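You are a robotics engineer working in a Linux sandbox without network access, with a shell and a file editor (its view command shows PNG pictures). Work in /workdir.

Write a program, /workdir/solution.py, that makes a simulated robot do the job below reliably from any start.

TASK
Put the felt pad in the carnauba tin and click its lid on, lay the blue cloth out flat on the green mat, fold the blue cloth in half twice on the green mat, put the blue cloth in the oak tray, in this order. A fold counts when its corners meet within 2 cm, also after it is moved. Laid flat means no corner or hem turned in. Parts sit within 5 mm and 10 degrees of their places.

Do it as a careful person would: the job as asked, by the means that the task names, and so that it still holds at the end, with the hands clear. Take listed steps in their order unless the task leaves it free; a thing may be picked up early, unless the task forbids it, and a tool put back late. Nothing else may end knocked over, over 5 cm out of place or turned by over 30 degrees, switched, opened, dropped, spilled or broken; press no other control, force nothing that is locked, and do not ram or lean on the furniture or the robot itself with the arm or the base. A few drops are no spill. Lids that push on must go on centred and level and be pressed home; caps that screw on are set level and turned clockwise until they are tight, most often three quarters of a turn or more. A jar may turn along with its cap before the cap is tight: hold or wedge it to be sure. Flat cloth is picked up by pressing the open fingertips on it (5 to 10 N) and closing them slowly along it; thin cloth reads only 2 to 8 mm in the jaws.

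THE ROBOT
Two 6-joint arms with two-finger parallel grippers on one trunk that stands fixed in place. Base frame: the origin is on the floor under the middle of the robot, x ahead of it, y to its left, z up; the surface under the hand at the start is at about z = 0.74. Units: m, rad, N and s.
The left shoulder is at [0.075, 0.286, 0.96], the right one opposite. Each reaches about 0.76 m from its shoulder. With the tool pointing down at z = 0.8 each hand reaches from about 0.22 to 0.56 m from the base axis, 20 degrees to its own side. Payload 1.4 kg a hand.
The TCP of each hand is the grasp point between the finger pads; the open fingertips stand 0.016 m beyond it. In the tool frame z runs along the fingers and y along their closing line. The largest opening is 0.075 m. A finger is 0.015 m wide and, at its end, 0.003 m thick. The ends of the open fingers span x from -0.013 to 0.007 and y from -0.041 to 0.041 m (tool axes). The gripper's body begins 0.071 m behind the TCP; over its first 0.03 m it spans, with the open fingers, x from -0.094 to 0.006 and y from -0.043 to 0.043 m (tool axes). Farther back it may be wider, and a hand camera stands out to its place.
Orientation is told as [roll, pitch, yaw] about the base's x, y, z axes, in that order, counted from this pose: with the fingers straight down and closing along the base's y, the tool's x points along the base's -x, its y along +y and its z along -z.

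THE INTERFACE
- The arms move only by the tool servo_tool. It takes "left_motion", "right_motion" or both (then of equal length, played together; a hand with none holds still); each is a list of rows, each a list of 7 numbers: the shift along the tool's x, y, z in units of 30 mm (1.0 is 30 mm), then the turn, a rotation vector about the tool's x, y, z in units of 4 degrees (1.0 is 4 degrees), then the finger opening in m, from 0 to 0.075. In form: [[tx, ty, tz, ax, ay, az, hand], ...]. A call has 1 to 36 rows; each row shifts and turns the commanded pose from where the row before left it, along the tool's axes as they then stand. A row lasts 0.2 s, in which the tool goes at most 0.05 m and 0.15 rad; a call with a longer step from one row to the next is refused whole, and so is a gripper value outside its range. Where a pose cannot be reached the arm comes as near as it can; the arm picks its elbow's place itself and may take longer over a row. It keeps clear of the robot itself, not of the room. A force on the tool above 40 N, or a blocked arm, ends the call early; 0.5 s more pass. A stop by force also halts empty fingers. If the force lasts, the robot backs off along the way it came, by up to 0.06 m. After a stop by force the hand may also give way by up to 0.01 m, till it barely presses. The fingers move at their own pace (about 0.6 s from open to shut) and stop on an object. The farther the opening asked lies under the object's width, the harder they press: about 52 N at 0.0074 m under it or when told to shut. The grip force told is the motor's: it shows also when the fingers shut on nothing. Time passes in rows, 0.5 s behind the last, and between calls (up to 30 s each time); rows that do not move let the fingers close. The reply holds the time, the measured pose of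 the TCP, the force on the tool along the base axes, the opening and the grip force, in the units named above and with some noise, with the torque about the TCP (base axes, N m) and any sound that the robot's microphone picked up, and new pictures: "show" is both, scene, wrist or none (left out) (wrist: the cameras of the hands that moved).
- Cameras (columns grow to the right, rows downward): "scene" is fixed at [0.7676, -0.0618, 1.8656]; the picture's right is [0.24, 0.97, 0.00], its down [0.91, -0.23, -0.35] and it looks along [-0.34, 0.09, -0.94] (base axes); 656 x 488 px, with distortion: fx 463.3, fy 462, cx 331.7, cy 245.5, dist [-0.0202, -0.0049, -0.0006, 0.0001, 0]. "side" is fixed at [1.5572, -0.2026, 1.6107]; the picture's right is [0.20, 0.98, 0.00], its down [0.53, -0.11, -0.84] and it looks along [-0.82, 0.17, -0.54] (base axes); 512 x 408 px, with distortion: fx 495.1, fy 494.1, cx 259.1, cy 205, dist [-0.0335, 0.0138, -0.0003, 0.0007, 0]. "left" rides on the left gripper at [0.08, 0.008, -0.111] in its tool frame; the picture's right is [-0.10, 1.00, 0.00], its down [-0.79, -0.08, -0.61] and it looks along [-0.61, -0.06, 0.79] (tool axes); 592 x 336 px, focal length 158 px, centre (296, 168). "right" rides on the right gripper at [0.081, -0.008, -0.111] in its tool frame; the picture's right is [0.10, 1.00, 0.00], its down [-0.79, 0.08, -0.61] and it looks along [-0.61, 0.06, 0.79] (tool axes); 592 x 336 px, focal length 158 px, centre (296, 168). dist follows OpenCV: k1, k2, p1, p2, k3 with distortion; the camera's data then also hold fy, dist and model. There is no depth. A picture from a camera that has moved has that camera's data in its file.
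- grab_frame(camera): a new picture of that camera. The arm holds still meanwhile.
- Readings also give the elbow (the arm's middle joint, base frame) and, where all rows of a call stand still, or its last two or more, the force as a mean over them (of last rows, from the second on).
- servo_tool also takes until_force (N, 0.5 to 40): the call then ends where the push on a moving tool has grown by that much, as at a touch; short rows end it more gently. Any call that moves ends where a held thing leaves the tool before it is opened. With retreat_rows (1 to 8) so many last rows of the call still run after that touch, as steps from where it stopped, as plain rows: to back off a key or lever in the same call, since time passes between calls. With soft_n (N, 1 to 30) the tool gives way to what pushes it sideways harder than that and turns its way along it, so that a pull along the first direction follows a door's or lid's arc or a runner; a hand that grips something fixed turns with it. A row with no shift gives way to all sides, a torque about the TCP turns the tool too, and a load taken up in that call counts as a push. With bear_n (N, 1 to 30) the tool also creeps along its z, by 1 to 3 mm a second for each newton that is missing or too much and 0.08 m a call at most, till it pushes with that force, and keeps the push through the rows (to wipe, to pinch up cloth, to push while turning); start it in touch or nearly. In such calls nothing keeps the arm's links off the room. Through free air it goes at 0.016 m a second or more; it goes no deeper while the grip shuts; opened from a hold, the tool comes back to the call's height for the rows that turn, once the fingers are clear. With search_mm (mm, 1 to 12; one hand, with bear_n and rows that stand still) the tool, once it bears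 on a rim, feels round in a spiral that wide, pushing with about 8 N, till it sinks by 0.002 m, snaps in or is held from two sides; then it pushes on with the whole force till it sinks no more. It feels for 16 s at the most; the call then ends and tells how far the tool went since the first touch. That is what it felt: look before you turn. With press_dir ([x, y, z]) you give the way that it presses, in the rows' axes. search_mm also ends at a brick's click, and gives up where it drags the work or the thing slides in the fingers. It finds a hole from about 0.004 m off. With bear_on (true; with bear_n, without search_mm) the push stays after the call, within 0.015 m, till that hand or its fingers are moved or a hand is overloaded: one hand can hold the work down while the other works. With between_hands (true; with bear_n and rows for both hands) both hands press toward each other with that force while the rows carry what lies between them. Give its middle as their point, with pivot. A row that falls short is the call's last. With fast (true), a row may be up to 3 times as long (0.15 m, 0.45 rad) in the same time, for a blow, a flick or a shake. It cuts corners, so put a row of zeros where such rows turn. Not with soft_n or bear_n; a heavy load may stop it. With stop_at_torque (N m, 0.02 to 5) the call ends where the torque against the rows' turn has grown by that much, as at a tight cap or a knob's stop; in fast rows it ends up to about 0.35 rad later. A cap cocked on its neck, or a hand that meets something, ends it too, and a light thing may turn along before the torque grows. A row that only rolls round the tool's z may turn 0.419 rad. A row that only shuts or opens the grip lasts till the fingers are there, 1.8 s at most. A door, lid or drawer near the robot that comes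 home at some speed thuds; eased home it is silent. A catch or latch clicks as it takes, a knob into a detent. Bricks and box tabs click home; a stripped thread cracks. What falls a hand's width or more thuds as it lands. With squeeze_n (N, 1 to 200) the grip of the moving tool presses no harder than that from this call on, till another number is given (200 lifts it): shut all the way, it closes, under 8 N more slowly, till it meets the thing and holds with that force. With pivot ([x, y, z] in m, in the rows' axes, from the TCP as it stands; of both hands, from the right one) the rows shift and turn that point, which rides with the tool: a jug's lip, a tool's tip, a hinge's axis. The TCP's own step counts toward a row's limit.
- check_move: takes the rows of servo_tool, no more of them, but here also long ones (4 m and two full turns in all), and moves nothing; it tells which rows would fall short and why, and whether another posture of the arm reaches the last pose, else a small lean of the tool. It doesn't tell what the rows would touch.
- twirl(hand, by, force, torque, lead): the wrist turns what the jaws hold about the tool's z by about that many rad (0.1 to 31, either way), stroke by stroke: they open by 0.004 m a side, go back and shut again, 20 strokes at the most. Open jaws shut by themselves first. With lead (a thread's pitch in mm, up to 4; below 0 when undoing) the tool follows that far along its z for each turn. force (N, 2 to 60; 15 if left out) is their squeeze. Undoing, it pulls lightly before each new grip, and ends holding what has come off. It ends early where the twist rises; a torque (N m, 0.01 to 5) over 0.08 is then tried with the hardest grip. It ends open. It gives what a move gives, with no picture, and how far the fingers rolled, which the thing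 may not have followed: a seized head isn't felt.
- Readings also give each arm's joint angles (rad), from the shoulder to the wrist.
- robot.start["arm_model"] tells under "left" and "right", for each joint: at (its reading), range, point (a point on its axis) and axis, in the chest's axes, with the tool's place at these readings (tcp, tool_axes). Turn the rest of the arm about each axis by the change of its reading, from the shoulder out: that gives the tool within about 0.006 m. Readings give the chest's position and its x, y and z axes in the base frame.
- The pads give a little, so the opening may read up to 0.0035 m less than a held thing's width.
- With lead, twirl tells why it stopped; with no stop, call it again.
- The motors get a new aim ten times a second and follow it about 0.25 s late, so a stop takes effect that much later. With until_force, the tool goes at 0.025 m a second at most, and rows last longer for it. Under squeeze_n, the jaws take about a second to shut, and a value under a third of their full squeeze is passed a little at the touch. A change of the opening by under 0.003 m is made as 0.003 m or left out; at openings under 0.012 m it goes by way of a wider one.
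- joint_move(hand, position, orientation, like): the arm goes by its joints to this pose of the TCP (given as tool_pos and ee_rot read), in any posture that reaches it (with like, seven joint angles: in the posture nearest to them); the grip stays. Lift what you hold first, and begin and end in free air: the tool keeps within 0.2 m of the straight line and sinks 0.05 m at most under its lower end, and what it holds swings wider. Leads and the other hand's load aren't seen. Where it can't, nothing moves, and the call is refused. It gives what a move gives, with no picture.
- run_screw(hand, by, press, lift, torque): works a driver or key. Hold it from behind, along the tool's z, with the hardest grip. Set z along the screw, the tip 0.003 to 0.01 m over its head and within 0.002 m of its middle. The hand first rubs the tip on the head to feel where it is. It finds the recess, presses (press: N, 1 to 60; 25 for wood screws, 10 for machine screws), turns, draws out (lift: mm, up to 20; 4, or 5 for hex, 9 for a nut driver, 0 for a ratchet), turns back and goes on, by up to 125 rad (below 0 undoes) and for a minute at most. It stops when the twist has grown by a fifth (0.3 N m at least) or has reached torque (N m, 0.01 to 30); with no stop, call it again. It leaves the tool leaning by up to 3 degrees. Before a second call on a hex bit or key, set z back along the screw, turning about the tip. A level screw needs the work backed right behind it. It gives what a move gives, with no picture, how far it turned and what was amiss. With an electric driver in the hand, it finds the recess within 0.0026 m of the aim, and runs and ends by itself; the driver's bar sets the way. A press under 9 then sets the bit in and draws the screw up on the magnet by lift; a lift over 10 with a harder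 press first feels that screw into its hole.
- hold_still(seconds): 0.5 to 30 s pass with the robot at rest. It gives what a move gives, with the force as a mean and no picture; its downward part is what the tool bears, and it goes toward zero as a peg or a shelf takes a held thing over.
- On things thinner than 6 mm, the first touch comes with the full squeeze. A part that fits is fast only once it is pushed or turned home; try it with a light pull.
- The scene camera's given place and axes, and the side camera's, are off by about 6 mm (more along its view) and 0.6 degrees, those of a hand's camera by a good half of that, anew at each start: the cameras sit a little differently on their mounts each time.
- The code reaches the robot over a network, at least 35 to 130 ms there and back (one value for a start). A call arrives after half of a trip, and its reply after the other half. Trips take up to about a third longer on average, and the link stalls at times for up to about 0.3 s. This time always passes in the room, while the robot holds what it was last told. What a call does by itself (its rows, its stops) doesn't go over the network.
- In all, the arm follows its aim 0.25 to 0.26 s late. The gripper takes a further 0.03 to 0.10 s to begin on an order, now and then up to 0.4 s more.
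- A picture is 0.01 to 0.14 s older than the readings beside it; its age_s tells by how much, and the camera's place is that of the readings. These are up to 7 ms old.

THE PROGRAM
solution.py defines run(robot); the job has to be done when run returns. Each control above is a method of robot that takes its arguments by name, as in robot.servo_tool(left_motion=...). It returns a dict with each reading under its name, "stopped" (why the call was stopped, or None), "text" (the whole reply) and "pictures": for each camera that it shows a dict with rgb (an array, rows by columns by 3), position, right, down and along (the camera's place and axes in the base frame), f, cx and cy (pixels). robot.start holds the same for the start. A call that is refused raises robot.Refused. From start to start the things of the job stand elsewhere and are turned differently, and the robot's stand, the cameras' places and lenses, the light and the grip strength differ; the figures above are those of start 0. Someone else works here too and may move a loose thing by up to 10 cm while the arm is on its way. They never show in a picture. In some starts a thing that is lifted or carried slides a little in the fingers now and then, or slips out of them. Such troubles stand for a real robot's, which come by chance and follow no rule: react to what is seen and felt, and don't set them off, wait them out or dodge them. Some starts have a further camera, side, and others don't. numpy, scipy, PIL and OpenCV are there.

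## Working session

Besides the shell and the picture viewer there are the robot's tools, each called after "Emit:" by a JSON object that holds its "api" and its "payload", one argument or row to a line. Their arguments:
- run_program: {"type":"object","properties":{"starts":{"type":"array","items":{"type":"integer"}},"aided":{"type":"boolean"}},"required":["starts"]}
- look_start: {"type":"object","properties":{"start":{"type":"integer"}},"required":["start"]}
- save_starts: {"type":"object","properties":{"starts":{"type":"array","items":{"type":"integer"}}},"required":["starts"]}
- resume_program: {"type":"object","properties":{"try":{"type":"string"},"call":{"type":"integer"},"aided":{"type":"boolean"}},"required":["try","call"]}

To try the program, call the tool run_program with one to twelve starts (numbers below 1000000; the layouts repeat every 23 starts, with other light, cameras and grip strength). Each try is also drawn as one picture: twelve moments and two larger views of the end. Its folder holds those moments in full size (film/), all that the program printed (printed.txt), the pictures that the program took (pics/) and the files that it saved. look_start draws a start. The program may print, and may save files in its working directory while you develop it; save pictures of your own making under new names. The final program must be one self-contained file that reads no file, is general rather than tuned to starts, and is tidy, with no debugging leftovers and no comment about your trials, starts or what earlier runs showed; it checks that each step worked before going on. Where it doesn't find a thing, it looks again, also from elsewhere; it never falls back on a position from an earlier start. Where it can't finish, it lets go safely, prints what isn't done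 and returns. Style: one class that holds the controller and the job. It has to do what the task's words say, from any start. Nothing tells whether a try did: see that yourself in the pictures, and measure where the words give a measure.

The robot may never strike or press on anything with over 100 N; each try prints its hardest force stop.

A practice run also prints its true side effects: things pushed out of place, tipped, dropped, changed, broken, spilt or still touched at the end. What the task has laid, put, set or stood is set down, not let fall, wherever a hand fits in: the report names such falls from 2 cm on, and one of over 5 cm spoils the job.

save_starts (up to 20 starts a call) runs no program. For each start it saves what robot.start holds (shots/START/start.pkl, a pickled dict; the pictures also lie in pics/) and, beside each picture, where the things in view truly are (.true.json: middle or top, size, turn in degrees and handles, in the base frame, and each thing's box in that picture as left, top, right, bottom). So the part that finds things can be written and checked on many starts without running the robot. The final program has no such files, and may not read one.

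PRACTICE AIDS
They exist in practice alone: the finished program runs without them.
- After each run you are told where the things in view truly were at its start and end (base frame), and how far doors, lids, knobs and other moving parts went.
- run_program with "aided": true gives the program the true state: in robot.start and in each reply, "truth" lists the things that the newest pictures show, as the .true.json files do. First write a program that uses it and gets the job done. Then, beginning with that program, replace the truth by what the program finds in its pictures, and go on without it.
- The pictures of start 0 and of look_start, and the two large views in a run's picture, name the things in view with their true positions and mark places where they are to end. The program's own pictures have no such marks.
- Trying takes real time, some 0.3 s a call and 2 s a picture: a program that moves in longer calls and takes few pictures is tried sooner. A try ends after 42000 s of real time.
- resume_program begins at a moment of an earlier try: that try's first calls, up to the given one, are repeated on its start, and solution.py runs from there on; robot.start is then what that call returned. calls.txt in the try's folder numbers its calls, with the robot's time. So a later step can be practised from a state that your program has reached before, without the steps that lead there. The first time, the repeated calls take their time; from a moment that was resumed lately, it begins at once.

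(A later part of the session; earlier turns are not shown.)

```bash
cd /workdir; cat src/50_ctrl.py; cat src/60_tray.py
```

```text
# ---------------------------------------------------------------- controller and job

class Job:
    """Drives both arms and does the job. A step that cannot be finished raises RuntimeError."""

    def __init__(self, robot):
        self.robot = robot
        self.clicked = False
        self.note(robot.start)
        self.aim = dict(self.read)
        self.grips = {}
        self.mount = {}
        self.opening = {hand: OPEN for hand in SIDE}
        self.errors = {hand: USUAL_ERRORS.copy() for hand in SIDE}
        self.scene_error = np.zeros(6)
        self.tint = {}
        self.gripper = {}
        self.scene = self.mat = self.spot = self.tray = self.home = self.entry = self.tin = None

    # ------------------------------------------------------------ moving

    def note(self, reply):
        self.reading, self.read = reply, {}
        self.clicked |= any(sound in str(reply.get("heard")) for sound in ("snap", "click"))
        for hand in SIDE:
            axes = Rotation.from_euler("xyz", reply[hand + "_ee_rot"]).as_matrix() @ FINGERS_DOWN
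            self.read[hand] = pose_of(reply[hand + "_tool_pos"] + TIP_BEYOND_TCP * axes[:, 2], axes)

    def corrected(self, hand, read):
        return true_pose(hand, arm_joints(hand, read), self.errors[hand])

    def as_read(self, hand, pose):
        """What the arm reads when the hand is truly at this pose."""
        read = pose
        for _ in range(3):
            joints = arm_joints(hand, read)
            read = arm_pose(hand, joints) @ np.linalg.inv(true_pose(hand, joints, self.errors[hand])) @ pose
        return read

    def pose(self, hand):
        return self.corrected(hand, self.read[hand])

    def aimed(self, hand):
        return self.corrected(hand, self.aim[hand])

    def tip(self, hand):
        return self.pose(hand)[:3, 3]

    def width(self, hand):
        return self.reading[hand + "_gripper_width"]

    def can_reach(self, hand, pose):
        return has_room(pose) and reaches(hand, self.as_read(hand, pose))

    def reaching(self, hand, point, lean=0.1, yaw=None):
        """A pose with level fingertips that leans as near to the given angle as the arm allows, or None."""
        yaw = outward(hand, point) if yaw is None else yaw
        poses = (leaning(point, yaw, lean + more) for more in TILTS)
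        return next((pose for pose in poses if self.can_reach(hand, pose)), None)

    def nearest_to(self, hand, pose):
        """The pose in reach that comes nearest to this one: tilted if need be, else drawn in."""
        inward = at_height(unit([0.4, 0.3 * SIDE[hand]] - pose[:2, 3]), 0)
        for back, tilt in product(np.arange(0, 0.3, 0.01), TILTS):
            near = tilted(shifted(pose, back * inward), outward(hand, pose[:3, 3]), tilt)
            roll = SIDE[hand] * arm_joints(hand, near)[5]
            near = near @ nudge([0, 0, 0, 0, 0, roll - np.clip(roll, -1.8, 1.8)])
            if reaches(hand, near) and self.can_reach(hand, near):
                return near
        raise RuntimeError("a place lies out of reach")

    def play(self, tracks, **options):
        """Sends each hand's list of (pose as read, opening); tells whether it ran to its end."""
        for first in range(0, len(next(iter(tracks.values()))), MOST_ROWS):
            motions = {}
            for hand, track in tracks.items():
                motions[hand + "_motion"] = []
                for pose, opening in track[first:first + MOST_ROWS]:
                    motions[hand + "_motion"].append(row_between(self.aim[hand], pose, opening))
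                    self.aim[hand], self.opening[hand] = pose, opening
            self.note(self.robot.servo_tool(**motions, **options))
            if self.reading["stopped"] or "out of reach" in self.reading["text"]:
                for hand in tracks:
                    self.aim_here(hand)
                return False
        return True

    def aim_here(self, hand):
        """Makes the hand's present pose its aim, which is unknown after a call that ended early."""
        self.aim[hand] = self.read[hand]
        with suppress(self.robot.Refused):
            self.note(self.robot.joint_move(hand=hand, position=self.reading[hand + "_tool_pos"],
                                            orientation=self.reading[hand + "_ee_rot"],
                                            like=self.reading[hand + "_joint angles"]))

    def move(self, ways, speed=0.22, opening=None, rows=1, rest=0, calm=False, **options):
        """Moves hands together, each straight through its list of poses (None: stay).

        The fingers go to the opening over the first stretch; a stretch has at least so many rows.
        """
        tracks = {hand: [] for hand in ways}
        now = {hand: (self.aim[hand], self.opening[hand]) for hand in ways}
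        for stretch in zip(*ways.values()):
            goals = {hand: now[hand][0] if pose is None else within_limits(hand, self.as_read(hand, pose))
                     for hand, pose in zip(ways, stretch)}
            count = max(rows, *(rows_between(now[hand][0], goal, speed) for hand, goal in goals.items()))
            for hand, goal in goals.items():
                pose, gap = now[hand]
                change = 0 if opening is None else opening - gap
                tracks[hand] += [(blend(pose, goal, row / count), gap + change * row / count)
                                 for row in range(1, count + 1)]
                now[hand] = tracks[hand][-1]
        if calm:
            tracks = {hand: calmed([(self.aim[hand], self.opening[hand])] + track) for hand, track in tracks.items()}
        return self.play({hand: track + track[-1:] * rest for hand, track in tracks.items()}, **options)

    def go(self, hand, *poses, **options):
        return self.move({hand: poses}, **options)

    def settle(self, goals, within=0.0015, tries=3):
        """Works off what friction leaves between free hands and goals near them."""
        for _ in range(tries):
            misses = {hand: goal[:3, 3] - self.tip(hand) for hand, goal in goals.items()}
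            misses = {hand: miss for hand, miss in misses.items() if within < length(miss) < 0.03}
            if not misses:
                return
            self.play({hand: [(shifted(self.aim[hand], 0.85 * miss), self.opening[hand])] * 2
                       for hand, miss in misses.items()})

    def travel(self, goals, height=TABLE + 0.11, **options):
        """Takes hands to their goals, crossing the bench at no less than this height."""
        ways = {}
        for hand, goal in goals.items():
            start = self.aimed(hand)
            joints = np.linspace(arm_joints(hand, start), arm_joints(hand, goal), 4)
            way = [start] + [arm_pose(hand, between) for between in joints[1:-1]] + [goal]
            ways[hand] = [shifted(pose, UP * max(0, height - pose[2, 3])) for pose in way] + [goal]
        return self.move(ways, **options)

    def park(self, *hands):
        """Opens the hands and swings them out to the sides, clear of the scene camera's view."""
        goals = {hand: self.reaching(hand, [0.18, 0.55 * SIDE[hand], 0.98]) for hand in hands or SIDE}
        goals = {hand: goal for hand, goal in goals.items() if length(goal[:3, 3] - self.tip(hand)) > 0.03}
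        if goals and not self.travel(goals, opening=OPEN):
            for hand, goal in 2 * list(goals.items()):
                self.go(hand, shifted(self.pose(hand), 0.08 * unit(self.tip(hand) - self.tip(OTHER[hand])) * [1, 1, 0]))
                self.travel({hand: goal}, opening=OPEN)

    # ------------------------------------------------------------ looking

    def look(self, camera):
        picture = self.robot.grab_frame(camera=camera)["pictures"][camera]
        rgb = np.asarray(picture["rgb"], np.float32)
        dist = picture.get("dist")
        view = {"rgb": rgb, "grey": rgb.mean(axis=2), "pose": camera_pose(picture),
                "focal": np.array([picture["f"], picture.get("fy") or picture["f"]]),
                "centre": np.array([picture["cx"], picture["cy"]]),
                "dist": np.zeros(5) if dist is None else np.array(dist, float),
                "blind": self.gripper.get(camera, np.zeros(rgb.shape[:2], bool))}
        if camera in SIDE:
            mount = self.mount.setdefault(camera, np.linalg.inv(self.read[camera]) @ view["pose"])
            self.read[camera] = view["pose"] @ np.linalg.inv(mount)  # a hand may creep on after a call
            view["joints"] = arm_joints(camera, self.read[camera])
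            view["pose"] = self.pose(camera) @ mount @ nudge(self.errors[camera][16:])
        else:
            view["pose"] = view["pose"] @ nudge(self.scene_error)
        if self.tint.get(camera) is None:
            self.tint[camera] = mat_tint(view, self.mat)
        tint = self.tint[camera]
        view["colour"] = chroma(rgb) - ((-0.15, -0.22) if tint is None else tint)
        view["blue"] = view["colour"][..., 1] - view["colour"][..., 0]
        return view

    def calibrate(self):
        """Finds the mat, then fits the scene camera and both arms to its edges."""
        for hand in SIDE:
            self.look(hand)
        self.park()
        for _ in range(3):
            self.tint.clear()
            view = self.look("scene")
            self.mat = find_mat(view)
            if self.mat is not None:
                break
        else:
            raise RuntimeError("the green mat was not found")
        self.fit_scene_camera(view)
        views = {hand: [] for hand in SIDE}
        for ahead, aside, height, twist, lean in ((-0.08, 0.32, 0.15, -0.7, 0.0), (0.1, 0.22, 0.16, -0.3, 0.3),
                                                  (0.0, 0.15, 0.2, 0.8, 0.2), (-0.1, 0.15, 0.16, 0.2, -0.1),
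                                                  (-0.1, 0.2, 0.13, -0.1, 0.6)):
            goals = {}
            for hand, side in SIDE.items():
                point = at_height(from_frame(self.mat, [ahead, aside * side]), TABLE + height)
                goals[hand] = self.nearest_to(hand, leaning(point, outward(hand, point) + twist * side, lean))
            self.travel(goals, rest=1)
            for hand in SIDE:
                views[hand].append(self.look(hand))
        for hand in SIDE:
            self.fit_arm(hand, views[hand])

    def fit_scene_camera(self, view):
        rays = sight_lines(view, mat_edge(view))
        spread = np.array([0.006, 0.006, 0.012, 0.01, 0.01, 0.01])

        def misfit(error):
            pixels = off_mat_edge(view["pose"] @ nudge(error * spread), rays, self.mat) * view["focal"][0]
            return np.r_[2 * pixels, error]

        self.scene_error = spread * least_squares(misfit, np.zeros(6), loss="soft_l1").x

    def fit_arm(self, hand, views):
        mount = self.mount[hand]
        self.gripper[hand], tips = gripper_shape(views, project({**views[0], "pose": mount}, OPEN_TIPS))
        sightings = [(view["joints"], sight_lines(view, mat_edge(view))) for view in views]

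        def misfit(scaled, tolerance):
            errors = USUAL_ERRORS + ERROR_SPREAD * scaled
            camera = mount @ nudge(errors[16:])
            pixels = views[0]["focal"][0] * np.concatenate(
                [off_mat_edge(true_pose(hand, joints, errors) @ camera, rays, self.mat)
                 for joints, rays in sightings])
            off_tips = project({**views[0], "pose": camera}, OPEN_TIPS) - tips
            return np.r_[scaled, 3 * off_tips.ravel(), 0.6 * tolerance * np.arctan(pixels / tolerance)]

        scaled = np.zeros(len(USUAL_ERRORS))
        for tolerance in (15, 4, 1.5):
            fit = least_squares(misfit, scaled, args=(tolerance,), ftol=1e-3, max_nfev=15)
            scaled = fit.x
        self.errors[hand] = USUAL_ERRORS + ERROR_SPREAD * scaled
        return np.median(abs(fit.fun[len(scaled):])) / 0.6


    def views_of(self, place, height):
        """Pictures of a place, one after the other: the scene camera's, then the right hand's from above."""
        self.park()
        yield self.look("scene")
        for shift in ([0.0, 0.0], [-0.06, 0.06], [0.0, -0.08]):
            point = at_height(place + shift, TABLE + height)
            self.travel({"right": self.nearest_to("right", leaning(point, outward("right", point), -0.4))}, rest=1)
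            yield self.look("right")

    # ------------------------------------------------------------ the tray

    def see_tray(self, near):
        for view in self.views_of(near, 0.2):
            tray = find_tray(view, self.mat)
            if tray is not None:
                self.tray = tray
                return
        raise RuntimeError("the oak tray was not found")

    def wall_grip(self, goal):
        """The poses from and to which to slide the tray, by the wall that lies most in line with its middle."""
        grips = []
        for side, along in product(np.pi * np.array([0.5, 1, 1.5]), np.linspace(-0.07, 0.07, 8)):
            wall = TRAY_WALL * heading(side) + along * heading(side + np.pi / 2)
            first, last = from_frame(self.tray, wall), from_frame(goal, wall)
            facing = outward("right", (first + last) / 2)
            yaw = facing + wrapped(self.tray[2] + side + np.pi / 2 - facing, np.pi)
            ends = [self.reaching("right", at_height(place, TRAY_FLOOR + 0.015), yaw=yaw + angle)
                    for place, angle in ((first, 0), (last, wrapped(goal[2] - self.tray[2])))]
            if all(end is not None for end in ends):
                lever = abs(aside(first, last, from_frame(self.tray, [0.04, 0])))
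                grips.append((lever + 0.3 * max(end[2, 2] for end in ends), *ends))
        if not grips:
            raise RuntimeError("the tray is out of reach")
        return min(grips, key=lambda grip: grip[0])[1:]

    def slide_tray(self, goal):
        """Slides the tray over the bench into this frame."""
        for within in (0.012, 0.015, 0.018, 0.022, 0.026):
            if length(goal[:2] - self.tray[:2]) < within and abs(wrapped(goal[2] - self.tray[2])) < 6 * within:
                return
            start, end = self.wall_grip(goal)
            self.travel({"right": shifted(start, 0.025 * UP)}, opening=0.028)
            self.settle({"right": shifted(start, 0.025 * UP)}, within=0.003)
            self.go("right", start, speed=0.08)
            self.go("right", None, opening=0.0, squeeze_n=200)
            if self.width("right") > 0.004:
                self.go("right", end, speed=0.06, rest=2)
                self.settle({"right": end}, within=0.003, tries=1)
                self.go("right", self.pose("right"))
            self.let_go("right", opening=0.024)
            self.see_tray(goal[:2])
        raise RuntimeError("the tray would not slide")

    def plan_bench(self):
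        """Chooses where the tray stands during the work, and over which corner of its well the cloth will come."""
        reach = from_frame(self.tray, list(product((-TRAY_OUTER, TRAY_LEDGE), (-TRAY_OUTER, TRAY_OUTER))))
        away = min(0, self.spot[1] - CLOTH / 2 - 0.045 - reach[:, 1].max())
        plans = []
        for corner, hindrance in ((-1, 0.6), (1, 0.15), (3, 0.0), (5, 0.0)):
            way = self.tray[2] + corner * np.pi / 4
            start = self.tray[0] + RUN_UP * np.cos(way)
            ahead = np.clip(start, max(self.mat[0] - 0.12, 0.35), 0.6) - start
            plans.append((abs(wrapped(way - np.pi / 2)) + hindrance + 4 * abs(ahead), ahead, corner * np.pi / 4))
        _, ahead, self.entry = min(plans)
        to_bench_edge = min(0, self.mat[0] - MAT / 2 - 0.015 - reach[:, 0].min())
        return self.tray + [max(ahead, to_bench_edge), away, 0]

    # ------------------------------------------------------------ pad, tin and lid

    def spy(self, view, thing, near, reach):
        """The middle of the top of pad or lid, if it shows near a place."""
        for within in (reach, 0.02):
            on_tin = thing is LID and length(near - self.tin) < 0.02
            level = SEAT if on_tin else level_at(self.tray, near)
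            near = find_round(view, thing, near, within, level, thing.look)
            if near is None:
                return None
        return at_height(near, level + thing.height)

    def seek(self, thing):
        middle = from_frame(self.tray, [0.07, 0])
        for view in self.views_of(middle, 0.16):
            top = self.spy(view, thing, middle, 0.3)
            if top is not None:
                return top
        raise RuntimeError(f"the {thing.name} was not found")

    def views_of_tin(self):
        for height in (0.035, 0.06):
            above = self.reaching("right", at_height(self.tin, RIM + height), 0.2)
            if above is None:
                raise RuntimeError("the tin is out of reach")
            self.travel({"right": above}, height=above[2, 3], opening=OPEN, rest=1)
            yield self.look("right")

    def seek_tin(self):
        """Finds the open tin on the tray's ledge, and measures its place from close by."""
        ledge = from_frame(self.tray, [(TRAY_OUTER + TRAY_LEDGE) / 2, 0])
        for view in self.views_of(ledge, 0.16):
            self.tin = find_round(view, TIN, ledge, 0.12, LEDGE_TOP, TIN.look)
            for close in () if self.tin is None else self.views_of_tin():
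                place = find_round(close, TIN, self.tin, 0.03, LEDGE_TOP, TIN.look)
                if place is not None:
                    self.tin = place
                    return
        raise RuntimeError("the tin was not found")

    def grip_round(self, top, opening):
        """The pose at a round thing's top that keeps the fingers off tin and walls, with a lean that suits the tin."""
        def cramped(twist):
            fingers = rectangle(np.r_[top[:2], outward("right", top) + twist], (0.024, opening + 0.01))
            walls = abs(abs(into_frame(self.tray, fingers)).max(axis=1) - TRAY_WALL) - 0.005
            return 0.002 * abs(twist) - min(walls.min(), length(fingers - self.tin).min() - 0.034, 0.006)

        for twist, lean in product(sorted(np.arange(-1.5, 1.6, 0.25), key=cramped), np.arange(0.1, 0.8, 0.04)):
            grip = leaning(top, outward("right", top) + twist, lean)
            at_tin = leaning(at_height(self.tin, SEAT), outward("right", self.tin), lean)
            if all(self.can_reach("right", shifted(pose, up * UP)) for pose in (grip, at_tin) for up in (-0.02, 0.05)):
                return grip, at_tin
        raise RuntimeError("a part lies out of reach")

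    def fetch(self, thing):
        """Picks pad or lid up once it stays where it was seen; the pose that holds it on the tin's seat, or None."""
        top, opening = self.seek(thing), 2 * thing.radius + 0.016
        for _ in range(5):
            grip, at_tin = self.grip_round(top, opening)
            self.travel({"right": shifted(grip, 0.012 * UP)}, height=TRAY_TOP + 0.045, opening=opening, rest=2)
            seen, top = top, self.spy(self.look("right"), thing, top[:2], 0.12)
            if top is None:
                top = self.seek(thing)
            elif length(top - seen) < 0.008:
                break
        else:
            return None
        self.settle({"right": placed(grip, top + 0.005 * UP)})
        self.settle({"right": placed(grip, top - thing.bite * UP)}, tries=2)
        self.go("right", None, opening=0.0, squeeze_n=thing.squeeze)
        depth = top[2] - self.tip("right")[2]
        if self.holds(thing):
            self.go("right", placed(grip, at_height(top, max(top[2], TRAY_TOP + thing.height))), speed=0.1)
        if self.holds(thing):
            return shifted(at_tin, (thing.height - depth) * UP)
        self.let_go("right", opening=opening)
        return None

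    def holds(self, thing):
        return -0.011 < self.width("right") - 2 * thing.radius < 0.005

    def bring(self, thing, seated):
        """Carries pad or lid over the tin; the seated pose, corrected for how it sits in the fingers, or None."""
        above = shifted(seated, 0.02 * UP)
        self.go("right", shifted(above, at_height(0.06 * unit(self.tip("right")[:2] - self.tin), 0)), above,
                speed=0.1, rest=1)
        view = self.look("right")
        tip = self.tip("right")
        middle = find_round(view, thing, tip, thing.radius / 2, tip[2] + SEAT - seated[2, 3], "felt", "metal")
        if not self.holds(thing):
            self.let_go("right", opening=OPEN)
            return None
        return seated if middle is None else shifted(seated, at_height(tip[:2] - middle, 0))

    def release_pad(self, seated):
        """Feels for the tin's mouth with the pad, and lets go as low as the fingers can still open over the rim."""
        for miss in FEELING:
            at_rim = placed(seated, at_height(from_frame(np.r_[seated[:2, 3], yaw_of(seated)], 1.5 * miss), RIM))
            self.settle({"right": shifted(at_rim, 0.016 * UP)}, within=0.001)
            self.settle({"right": shifted(at_rim, 0.005 * UP)}, tries=2)
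            if self.tip("right")[2] < RIM + 0.009:
                break
        for height in (0.009, 0.013, 0.017):
            self.go("right", None, opening=0.048)
            if self.width("right") > 0.045:
                break
            self.go("right", None, opening=0.0)
            self.settle({"right": shifted(at_rim, height * UP)}, tries=2)
        self.withdraw("right")

    def pad_is_seated(self):
        return any(find_round(view, PAD, self.tin, 0.008, WAX, PAD.look) is not None for view in self.views_of_tin())

    def stroke_rim(self, angle):
        """Passes the shut fingers over the tin from one side, so that a pad that caught on its rim tips in."""
        over = self.nearest_to("right", leaning(at_height(self.tin, RIM + 0.007), outward("right", self.tin), 0.1))
        beside = shifted(over, at_height(0.055 * heading(yaw_of(over) + angle), 0))
        self.travel({"right": beside}, opening=0.0)
        self.go("right", over, speed=0.04)

    def put_pad_in_tin(self):
        self.seek_tin()
        for _ in range(6):
            seated = self.fetch(PAD)
            seated = None if seated is None else self.bring(PAD, seated)
            if seated is not None:
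                self.release_pad(seated)
            for angle in np.pi * np.array([0, 1, 0.5, -0.5, 0]):
                if self.pad_is_seated():
                    return
                if seated is not None:
                    self.stroke_rim(angle)
        raise RuntimeError("the pad would not go into the tin")

    def seat_lid(self, seated):
        """Hooks the tilted lid over the tin's near rim and rolls it level; tells whether it sank onto its seat."""
        yaw, middle = yaw_of(seated), at_height(self.tin, SEAT + LID.height / 2)

        def held(out, up, tilt=0.0):
            swing = tilted(pose_of(middle, np.eye(3)), yaw, tilt) @ shifted(seated, -middle)
            return shifted(swing, at_height(out * heading(yaw), up))

        self.go("right", held(-0.008, 0.027, 0.33))
        self.settle({"right": held(-0.008, 0.012, 0.33)})
        self.settle({"right": held(0.003, 0.011, 0.33)})
        self.go("right", held(0.008, 0.001), held(0.0, -0.005), rows=6, rest=1)
        return self.tip("right")[2] < seated[2, 3] + 0.004

    def press_home(self):
        """Bears down harder and harder until a click is heard, then eases off."""
        pose = self.pose("right")
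        for force in range(9, 46, 4):
            if self.clicked or not self.go("right", pushing("right", pose, -force * UP), rows=2):
                break
        self.go("right", pose, rows=3)

    def put_lid_on(self):
        for _ in range(5):
            seated, self.clicked = self.fetch(LID), False
            for miss in FEELING:
                aim = None if seated is None else self.bring(LID, seated)
                if aim is None:
                    break
                if self.seat_lid(shifted(aim, turn("z", yaw_of(aim)) @ at_height(miss, 0))) or self.clicked:
                    self.press_home()
                if self.clicked:
                    break
                self.go("right", shifted(aim, 0.03 * UP), speed=0.08)
            else:
                in_well = shifted(seated, at_height(self.tray[:2] - self.tin, TRAY_FLOOR - SEAT))
                self.travel({"right": self.nearest_to("right", in_well)}, height=RIM + 0.03, speed=0.1)
            self.let_go("right", opening=OPEN)
            if self.clicked and any(self.spy(view, LID, self.tin, 0.02) is not None for view in self.views_of_tin()):
                return
        raise RuntimeError("the lid would not click on")
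```

```bash
cd /workdir; sed -n '/def laying/,$p' src_old_067/70_cloth.py; cat dev/full.py; cat dev/harness.py; cat solution.py
```

```text
from harness import *
def run_no(): return int(os.path.basename(os.getcwd())[:3])
def S(x): return str((np.asarray(x)*1000).round().astype(int).tolist()).replace(' ','')
class Lab(Dev):
    def mark(s,tag):
        s.look('right',tag)
        if tag in('two','laid'): s.look('left',tag)
        if tag=='two': print('OFF w',*['%.1f'%(s.width(h)*1000) for h in SIDE])
        if tag=='hang': print('OFF drop',S(np.sort(np.mean([s.tip(h)[2] for h in SIDE])-s.corners()[:,2])))
        if tag=='laid': t=s.corners(); D=length(t[:,None]-t); print('OFF laid',S(D[D<.12].max()))
        if tag=='towed': t=s.corners(); print('OFF w%.1f %.0f'%(s.width('right')*1000,length(t[:,None]-t).max()*1000))
    def see_hem(s):
        for h in SIDE: s.look(h,'hem')
        t=s.corners(); t=t[np.argsort(t[:,2])][:2,:2]; t=t[np.argsort(-t[:,1])]
        if s.tip('left')[1]-s.tip('right')[1]<.2: m=t.mean(0); t=np.array([m+[0,.16],m])
        print('OFF hem',S(t[:,0]-s.tip('right')[0])); return dict(zip(SIDE,t))
    def laid(s,o,last):
        m=misshape(o,(CLOTH,CLOTH)); c=at_height(four_corners(o)[0],TABLE+.002)
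        print('OFF','alS'[int(last)]+S(m)+(S(length(c[:,None]-s.corners()).min(1)) if m<.04 else ''))
    def half(s,tag):
        o=s.see_cloth(); s.views[-1]['tag']=tag; t=s.corners(); D=length(t[:,None]-t)
        pr=sorted([(a,b) if t[a,2]>t[b,2] else (b,a) for a in range(4) for b in range(a) if D[a,b]<.12],key=lambda p:-t[p[0],1])
        print('OFF',tag,'#%d'%s.robot.n,S([t[a]-t[b] for a,b in pr])); return four_corners(o)[0],(max(D[a,b] for a,b in pr) if len(pr)==2 else 1)
    def square(s,tag,c):
        s.views[-1]['tag']=tag; t=s.corners(); t=t[np.argsort(t[:,2])]; f=np.r_[t.mean(0)[:2],bearing(c[2]-c[0])-np.pi/4]; d=length(t[:,None]-t).max()
        print('OFF',tag,'#%d'%s.robot.n,S(np.c_[into_frame(f,t),t[:,2]-t[0,2]]),'=%.0f'%(d*1000)); return d
    def begin(s):
        s.calibrate(); s.spot=np.clip([.44,0],s.mat[:2]-.035,s.mat[:2]+.03); s.see_tray(s.mat[:2]-[0,.33]); s.home=s.tray
    def small(s):
        s.put_pad_in_tin(); print('OFF pad t%d'%s.robot.t,S(s.true('felt pad')-s.true('carnauba wax tin')))
        s.put_lid_on(); print('OFF t%d'%s.robot.t,S(s.true('carnauba tin lid')-s.true('carnauba wax tin')))
import sys, os, time, pickle, copy, traceback, shutil, re
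sys.path[:0]=['/workdir','/workdir/dev']
import job
from job import *
np.set_printoptions(precision=3,suppress=True,linewidth=220)
class Spy:
    def __init__(s,robot): s.r=robot; s.start=robot.start; s.Refused=robot.Refused; s.n=0; s.truth={}; s.take(robot.start); s.job=None; s.states={}; s.t=robot.start.get('time_s',0)
    def take(s,r):
        for t in r.get('truth') or []: s.truth[t['name']+(' floor' if t['name']=='oak tray' and 'top' in t else '')]=t
    def __getattr__(s,name):
        def f(**kw):
            if s.job: s.states[s.n]={k:(v if k=='gripper' else copy.deepcopy(v)) for k,v in s.job.__dict__.items() if k not in('robot','views','scene')}
            t=time.time(); r=getattr(s.r,name)(**kw); s.n+=1; s.take(r)
            if name in('servo_tool','joint_move'):
                j=s.job; j.note(r); who=[f.name for f in traceback.extract_stack()[:-1] if f.name not in('play','move','go','travel')][-1]
                extra=[l for l in r['text'].split('\n') if 'reach' in l or not re.match(r'(left|right)[_ ]|time_s|chest|stopped in',l)]
                print(f"#{s.n} t{r['time_s']:.0f}+{r['time_s']-s.t:.1f} {who}",*[f"{h[0]}{j.tip(h)} F{np.round(r[h+'_wrist_force']).astype(int)} w{r[h+'_gripper_width']*1000:.1f} g{r[h+'_grasp_force']:.0f}" for h in SIDE if h+'_motion' in kw or kw.get('hand')==h],(r['stopped'] or '')[:75],*extra)
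                s.t=r['time_s']
            return r
        return f
class Dev(Job):
    def __init__(s,robot,state=None):
        spy=Spy(robot); s.views=[]
        if state is None: super().__init__(spy)
        else: s.__dict__.update(state); s.robot=spy
        spy.job=s
    def look(s,camera,tag=None):
        v=super().look(camera); tag=tag or traceback.extract_stack()[-2].name
        name=f'v/{s.robot.n:03d}_{camera}_{tag}.png'; os.makedirs('v',exist_ok=True); cv2.imwrite(name,v['rgb'][:,:,::-1].astype(np.uint8))
        s.views.append(dict({k:x for k,x in v.items() if k not in('rgb','grey','colour','blue')},name=name,n=s.robot.n,camera=camera,tag=tag,tint=s.tint[camera],truth=copy.deepcopy(s.robot.truth),mat=s.mat,tray=s.tray,hands={h:s.pose(h) for h in SIDE},widths={h:s.width(h) for h in SIDE}))
        return v
    def snap(s,tag,*cams):
        for c in cams:
            try: s.look(c,tag)
            except s.robot.Refused: pass
        if 'blue cloth' in s.robot.truth: print('   ',tag,s.corners().round(3).tolist(),s.robot.truth['blue cloth'].get('lies_open'),s.robot.truth['blue cloth']['top_z'])
    def w(s,p): return to_world(s.mat,s.robot.truth,p)
    def corners(s): return s.w(s.robot.truth['blue cloth']['own_corners'])
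    def true(s,name): return s.w(s.robot.truth[name]['centre'])
    def fit_arm(s,hand,views):
        t=time.process_time(); r=super().fit_arm(hand,views); print('fit',hand,'px',r,'cpu %.1f'%(time.process_time()-t),((s.errors[hand]-USUAL_ERRORS)/ERROR_SPREAD).round(1)); return r
def to_world(mat,truth,p):
    p=np.array(p,float); m=truth['green mat']['top']; p[...,:2]=from_frame(mat,p[...,:2]-m[:2]); return p
def start_no(): return int(re.search(r'start(\d+)',os.getcwd()).group(1))
def drive(robot,fn,resume=None,cls=Dev):
    out=sys.stdout; sys.stdout=open('log.txt','w',buffering=1); shutil.copy('/workdir/job.py','job_used.py'); t=time.time()
    j=cls(robot,state_at(*resume) if resume else None); msg=None
    if resume: j.robot.n=resume[1]
    try: msg=fn(j)
    except Exception as e: traceback.print_exc(file=sys.stdout); msg='EXC '+repr(e)
    finally:
        j.robot.states[j.robot.n]={k:v for k,v in j.__dict__.items() if k not in('robot','views','scene')}
        pickle.dump(j.views,open('views.pkl','wb')); pickle.dump(j.robot.states,open('states.pkl','wb')); print('RESULT',msg); sys.stdout=out
    print(msg or '','real %.0f cpu %.0f'%(time.time()-t,time.process_time()))
def views(run,pick=lambda v:True):
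    for v in pickle.load(open(f'/workdir/runs/{run}/views.pkl','rb')):
        if not pick(v): continue
        v['rgb']=cv2.imread(f'/workdir/runs/{run}/'+v['name'])[:,:,::-1].astype(np.float32); v['grey']=v['rgb'].mean(2)
        v['colour']=chroma(v['rgb'])-(v['tint'] if v['tint'] is not None else (-.15,-.22)); v['blue']=v['colour'][...,1]-v['colour'][...,0]
        yield v
def top(v,middle,reach,step=0.001,z=TABLE):
    return np.nan_to_num(sample(v['rgb'],project(v,at_height(grid(middle,reach,step),z))))[:,:,::-1].astype(np.uint8).copy()
def offline(run,n):
    j=Job.__new__(Job); j.__dict__.update(state_at(run,n)); return j
def state_at(run,n):
    S=pickle.load(open(f'/workdir/runs/{run}/states.pkl','rb')); return dict(dict(grips={}),**S[n])|dict(aim=S[n-1]['aim'],opening=S[n-1]['opening'])
import sys; sys.path.insert(0,'/workdir/dev')
from full import *
ST=[0,1,2,4,6,7,11,12,16,21,3,5]
def exp(j):
    i=ST.index(start_no()); j.squeeze,j.spreading=[(8,True),(8,False),(200,True),(8,True)][i%4]; print('OFF',j.squeeze,j.spreading)
    j.begin(); j.slide_tray(j.plan_bench())
    c=j.flatten(); print('OFF NL flat t%d #%d'%(j.robot.t,j.robot.n),j.robot.truth['blue cloth']['lies_open'])
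    j.double_over(c); c,d=j.half('f1')
    if d<.035:
        j.swivel(c,np.array([j.spot[0],np.clip(0,j.mat[1]-.1,j.mat[1]+.1)])); c,d=j.half('sw'); P=[(.022,.07),(.03,.052)][i//4%2]; print('OFF',P)
        j.double_over(c,*P,.45); c=j.see_square(-2.36); d=j.square('f2',c)
        if d<.06:
            c=j.line_up(c); j.tow(c,.026,.072,.044,0); c=j.see_square(j.tray[2]+j.entry+np.pi); j.square('in',c)
def run(robot): drive(robot,exp,cls=Lab)
```

```bash
cd /workdir; ls src_old_067; grep -n "def " src_old_067/*; cat dev/batch_full.py; ls runs | sed 's/_.*//' | uniq -c | tr '\n' ' '; df -h . | tail -1
```

```text
10_head.py
20_geom.py
30_vision.py
40_tray_vision.py
42_cloth_vision.py
50_ctrl.py
60_tray.py
70_cloth.py
90_tail.py
src_old_067/20_geom.py:3:def turn(axis, angle):
src_old_067/20_geom.py:12:def pose_of(point, axes):
src_old_067/20_geom.py:18:def nudge(values):
src_old_067/20_geom.py:23:def placed(pose, point):
src_old_067/20_geom.py:27:def shifted(pose, shift):
src_old_067/20_geom.py:31:def raised(poses, height):
src_old_067/20_geom.py:35:def yaw_of(pose):
src_old_067/20_geom.py:41:def carried(pose, points):
src_old_067/20_geom.py:45:def turn_between(first, second):
src_old_067/20_geom.py:49:def blend(first, second, part):
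src_old_067/20_geom.py:54:def at_height(points, height):
src_old_067/20_geom.py:59:def length(vectors):
src_old_067/20_geom.py:63:def unit(vectors):
src_old_067/20_geom.py:67:def heading(angle):
src_old_067/20_geom.py:71:def bearing(vector):
src_old_067/20_geom.py:75:def wrapped(angle, period=2 * np.pi):
src_old_067/20_geom.py:79:def from_frame(frame, points):
src_old_067/20_geom.py:84:def into_frame(frame, points):
src_old_067/20_geom.py:88:def rectangle(frame, size):
src_old_067/20_geom.py:93:def line_between(poses):
src_old_067/20_geom.py:99:def sides_of(corners):
src_old_067/20_geom.py:103:def aside(first, second, points):
src_old_067/20_geom.py:110:def shoulder(hand):
src_old_067/20_geom.py:114:def arm_pose(hand, joints):
src_old_067/20_geom.py:125:def arm_joints(hand, pose):
src_old_067/20_geom.py:143:def reaches(hand, pose):
src_old_067/20_geom.py:148:def within_limits(hand, pose):
src_old_067/20_geom.py:154:def has_room(pose):
src_old_067/20_geom.py:161:def true_pose(hand, joints, errors):
src_old_067/20_geom.py:172:def pushing(hand, pose, force):
src_old_067/20_geom.py:179:def row_between(first, second, opening):
src_old_067/20_geom.py:186:def rows_between(first, second, speed):
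src_old_067/20_geom.py:191:def calmed(track):
src_old_067/20_geom.py:198:def outward(hand, point):
src_old_067/20_geom.py:202:def leaning(point, yaw, lean):
src_old_067/20_geom.py:207:def turned(pose, angle):
src_old_067/20_geom.py:211:def tilted(pose, toward, angle):
src_old_067/30_vision.py:3:def camera_pose(picture):
src_old_067/30_vision.py:8:def distorted(view, flat):
src_old_067/30_vision.py:17:def project(view, points):
src_old_067/30_vision.py:23:def sight_lines(view, pixels):
src_old_067/30_vision.py:32:def on_plane(view, pixels, height):
src_old_067/30_vision.py:38:def sample(image, pixels):
src_old_067/30_vision.py:44:def grid(middle, reach, step):
src_old_067/30_vision.py:50:def pixel_grid(view):
src_old_067/30_vision.py:54:def chroma(rgb):
src_old_067/30_vision.py:60:def disc(radius):
src_old_067/30_vision.py:64:def morph(mask, operation, radius):
src_old_067/30_vision.py:68:def largest_patch(mask):
src_old_067/30_vision.py:73:def outlines(mask):
src_old_067/30_vision.py:78:def over_bench(view):
src_old_067/30_vision.py:83:def mat_tint(view, mat):
src_old_067/30_vision.py:95:def mat_edge(view):
src_old_067/30_vision.py:115:def off_mat_edge(pose, rays, mat):
src_old_067/30_vision.py:123:def find_mat(view):
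src_old_067/30_vision.py:130:    def misfit(frame):
src_old_067/30_vision.py:139:def gripper_shape(views, expected):
src_old_067/40_tray_vision.py:3:def from_above(view, name, places, height):
src_old_067/40_tray_vision.py:11:def matched(image, pattern):
src_old_067/40_tray_vision.py:15:def edge_votes(view, places, height, patterns):
src_old_067/40_tray_vision.py:25:def beyond_tray(tray, places):
src_old_067/40_tray_vision.py:31:def level_at(tray, place):
src_old_067/40_tray_vision.py:38:def find_tray(view, mat):
src_old_067/40_tray_vision.py:56:    def square(yaw, size, facing):
src_old_067/40_tray_vision.py:70:def find_round(view, thing, near, reach, level, *looks):
src_old_067/40_tray_vision.py:87:def look_of(view, middle, height):
src_old_067/42_cloth_vision.py:3:def cloth_outline(view, mat):
src_old_067/42_cloth_vision.py:17:def spread_of(outline):
src_old_067/42_cloth_vision.py:22:def tips_of(outline):
src_old_067/42_cloth_vision.py:33:def four_corners(outline):
src_old_067/42_cloth_vision.py:54:def corner_tip(corners, index):
src_old_067/42_cloth_vision.py:59:def side_middle(view, first, second):
src_old_067/42_cloth_vision.py:69:def halving_line(view, corners):
src_old_067/42_cloth_vision.py:76:def misshape(outline, size):
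src_old_067/42_cloth_vision.py:83:def laying(drop):
src_old_067/50_ctrl.py:6:    def __init__(self, robot):
src_old_067/50_ctrl.py:22:    def note(self, reply):
src_old_067/50_ctrl.py:29:    def corrected(self, hand, read):
src_old_067/50_ctrl.py:32:    def as_read(self, hand, pose):
src_old_067/50_ctrl.py:40:    def pose(self, hand):
src_old_067/50_ctrl.py:43:    def aimed(self, hand):
src_old_067/50_ctrl.py:46:    def tip(self, hand):
src_old_067/50_ctrl.py:49:    def width(self, hand):
src_old_067/50_ctrl.py:52:    def can_reach(self, hand, pose):
src_old_067/50_ctrl.py:55:    def reaching(self, hand, point, lean=0.1, yaw=None):
src_old_067/50_ctrl.py:61:    def nearest_to(self, hand, pose):
src_old_067/50_ctrl.py:72:    def play(self, tracks, **options):
src_old_067/50_ctrl.py:88:    def aim_here(self, hand):
src_old_067/50_ctrl.py:96:    def move(self, ways, speed=0.22, opening=None, rows=1, rest=0, calm=False, **options):
src_old_067/50_ctrl.py:117:    def go(self, hand, *poses, **options):
src_old_067/50_ctrl.py:120:    def settle(self, goals, within=0.0015, tries=3):
src_old_067/50_ctrl.py:130:    def travel(self, goals, height=TABLE + 0.11, **options):
src_old_067/50_ctrl.py:140:    def park(self, *hands):
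src_old_067/50_ctrl.py:149:    def look(self, camera):
src_old_067/50_ctrl.py:172:    def calibrate(self):
src_old_067/50_ctrl.py:200:    def fit_scene_camera(self, view):
src_old_067/50_ctrl.py:204:        def misfit(error):
src_old_067/50_ctrl.py:210:    def fit_arm(self, hand, views):
src_old_067/50_ctrl.py:215:        def misfit(scaled, tolerance):
src_old_067/60_tray.py:2:    def views_of(self, place, height):
src_old_067/60_tray.py:13:    def see_tray(self, near):
src_old_067/60_tray.py:21:    def wall_grip(self, goal):
src_old_067/60_tray.py:38:    def slide_tray(self, goal):
src_old_067/60_tray.py:56:    def plan_bench(self):
src_old_067/60_tray.py:72:    def spy(self, view, thing, near, reach):
src_old_067/60_tray.py:82:    def seek(self, thing):
src_old_067/60_tray.py:90:    def views_of_tin(self):
src_old_067/60_tray.py:98:    def seek_tin(self):
src_old_067/60_tray.py:110:    def grip_round(self, top, opening):
src_old_067/60_tray.py:112:        def cramped(twist):
src_old_067/60_tray.py:124:    def fetch(self, thing):
src_old_067/60_tray.py:148:    def holds(self, thing):
src_old_067/60_tray.py:151:    def bring(self, thing, seated):
src_old_067/60_tray.py:164:    def release_pad(self, seated):
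src_old_067/60_tray.py:180:    def pad_is_seated(self):
src_old_067/60_tray.py:183:    def stroke_rim(self, angle):
src_old_067/60_tray.py:190:    def put_pad_in_tin(self):
src_old_067/60_tray.py:204:    def seat_lid(self, seated):
src_old_067/60_tray.py:208:        def held(out, up, tilt=0.0):
src_old_067/60_tray.py:218:    def press_home(self):
src_old_067/60_tray.py:226:    def put_lid_on(self):
src_old_067/70_cloth.py:3:    def see_cloth(self):
src_old_067/70_cloth.py:8:    def sweep(self, *stations, **options):
src_old_067/70_cloth.py:12:    def grip_at(self, hand, tip, inset=INSET, lean=0.1):
src_old_067/70_cloth.py:23:    def arms_clear(self, goals):
src_old_067/70_cloth.py:28:    def hover(self, grips, opening):
src_old_067/70_cloth.py:41:    def shut_slowly(self, *hands):
src_old_067/70_cloth.py:44:    def nip(self, grips, lift=0.02):
src_old_067/70_cloth.py:53:    def pinch(self, tips, inset=INSET, opening=PINCH, lean=0.1):
src_old_067/70_cloth.py:64:    def holding(self, *hands):
src_old_067/70_cloth.py:67:    def let_go(self, *hands, opening=PINCH):
src_old_067/70_cloth.py:71:    def withdraw(self, *hands):
src_old_067/70_cloth.py:75:    def carry(self, stations, speed=0.2):
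src_old_067/70_cloth.py:84:    def lined_up(self, middle, angle, gap, height, tilt=0.0):
src_old_067/70_cloth.py:91:    def hoist(self, middle, gap, height):
src_old_067/70_cloth.py:98:    def stretch(self):
src_old_067/70_cloth.py:107:    def hang_out(self, tip, inset=INSET, opening=PINCH):
src_old_067/70_cloth.py:115:    def lay_out(self, tips, middle, trail):
src_old_067/70_cloth.py:126:    def best_pair(self, outline, released):
src_old_067/70_cloth.py:128:        def flaws(left, right):
src_old_067/70_cloth.py:144:    def smooth(self, corners, left=3, right=0):
src_old_067/70_cloth.py:156:    def flatten(self):
src_old_067/70_cloth.py:181:    def lay_halves(self, middle):
src_old_067/70_cloth.py:192:    def mark(self, tag):
src_old_067/70_cloth.py:195:    def fold_once(self, corners):
src_old_067/70_cloth.py:199:    def fold_again(self, corners, lift=0.05, inset=(0.028, 0.008), clasp=0.004):
src_old_067/70_cloth.py:215:    def swivel(self, corners, goal):
src_old_067/70_cloth.py:234:    def steer(self, places, angle):
src_old_067/70_cloth.py:245:    def tow(self, corners, inset=0.02, opening=0.042, high=0.044, twist=np.pi / 2):
src_old_067/70_cloth.py:259:    def see_square(self, closed):
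src_old_067/70_cloth.py:264:    def line_up(self, corners):
src_old_067/90_tail.py:2:def run(robot):
import sys; sys.path.insert(0,'/workdir/dev')
from full import *
def exp(j):
    j.begin()
    try: j.small()
    except RuntimeError as e: print('OFF',e)
    j.slide_tray(j.plan_bench())
    for k in range(2):
        c=j.flatten(); print('OFF NL flat t%d #%d'%(j.robot.t,j.robot.n),j.robot.truth['blue cloth']['lies_open'])
        j.fold_once(c); c,d=j.half('f1')
        if d<.03:
            j.swivel(c,np.array([j.spot[0],np.clip(0,j.mat[1]-.1,j.mat[1]+.1)])); c,d=j.half('sw')
            j.fold_again(c,*([(0,(.018,.018)),()][k])); c=j.see_square(-2.36); d=j.square('f2',c)
        if k==0: j.hang_out(corner_tip(c,2),.04,.028)
    if d<.05:
        c=j.line_up(c); j.square('up',c); print('OFF entry',round(np.degrees(j.entry))); j.tow(c); c=j.see_square(j.tray[2]+j.entry+np.pi); j.square('in',c)
        j.slide_tray(j.home); c=j.see_square(j.tray[2]+j.entry+np.pi); j.square('home',c)
def run(robot): drive(robot,exp,cls=Lab)
      1 003       1 004       6 005       4 006       4 007       4 008       2 009       3 010       4 011       6 012       6 013       8 014       1 015       1 016       8 017       1 018       1 019       1 020       1 021       1 022       1 023       1 024       1 025       1 026       1 027       1 028       1 029       1 030       1 031       1 032       1 033      10 034       1 035       1 036       1 037       1 038       1 039       1 040       1 041       1 042       1 043       1 044       1 045       1 046       1 047       1 048       1 049       1 050       1 051       1 052       1 053       1 054       1 055       1 056       1 057       1 058       1 059       1 060       1 061       1 062       1 063      12 064      12 065      10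 066       3 067      12 068 /dev/vda        252G  7.0G   75G   9% /
```

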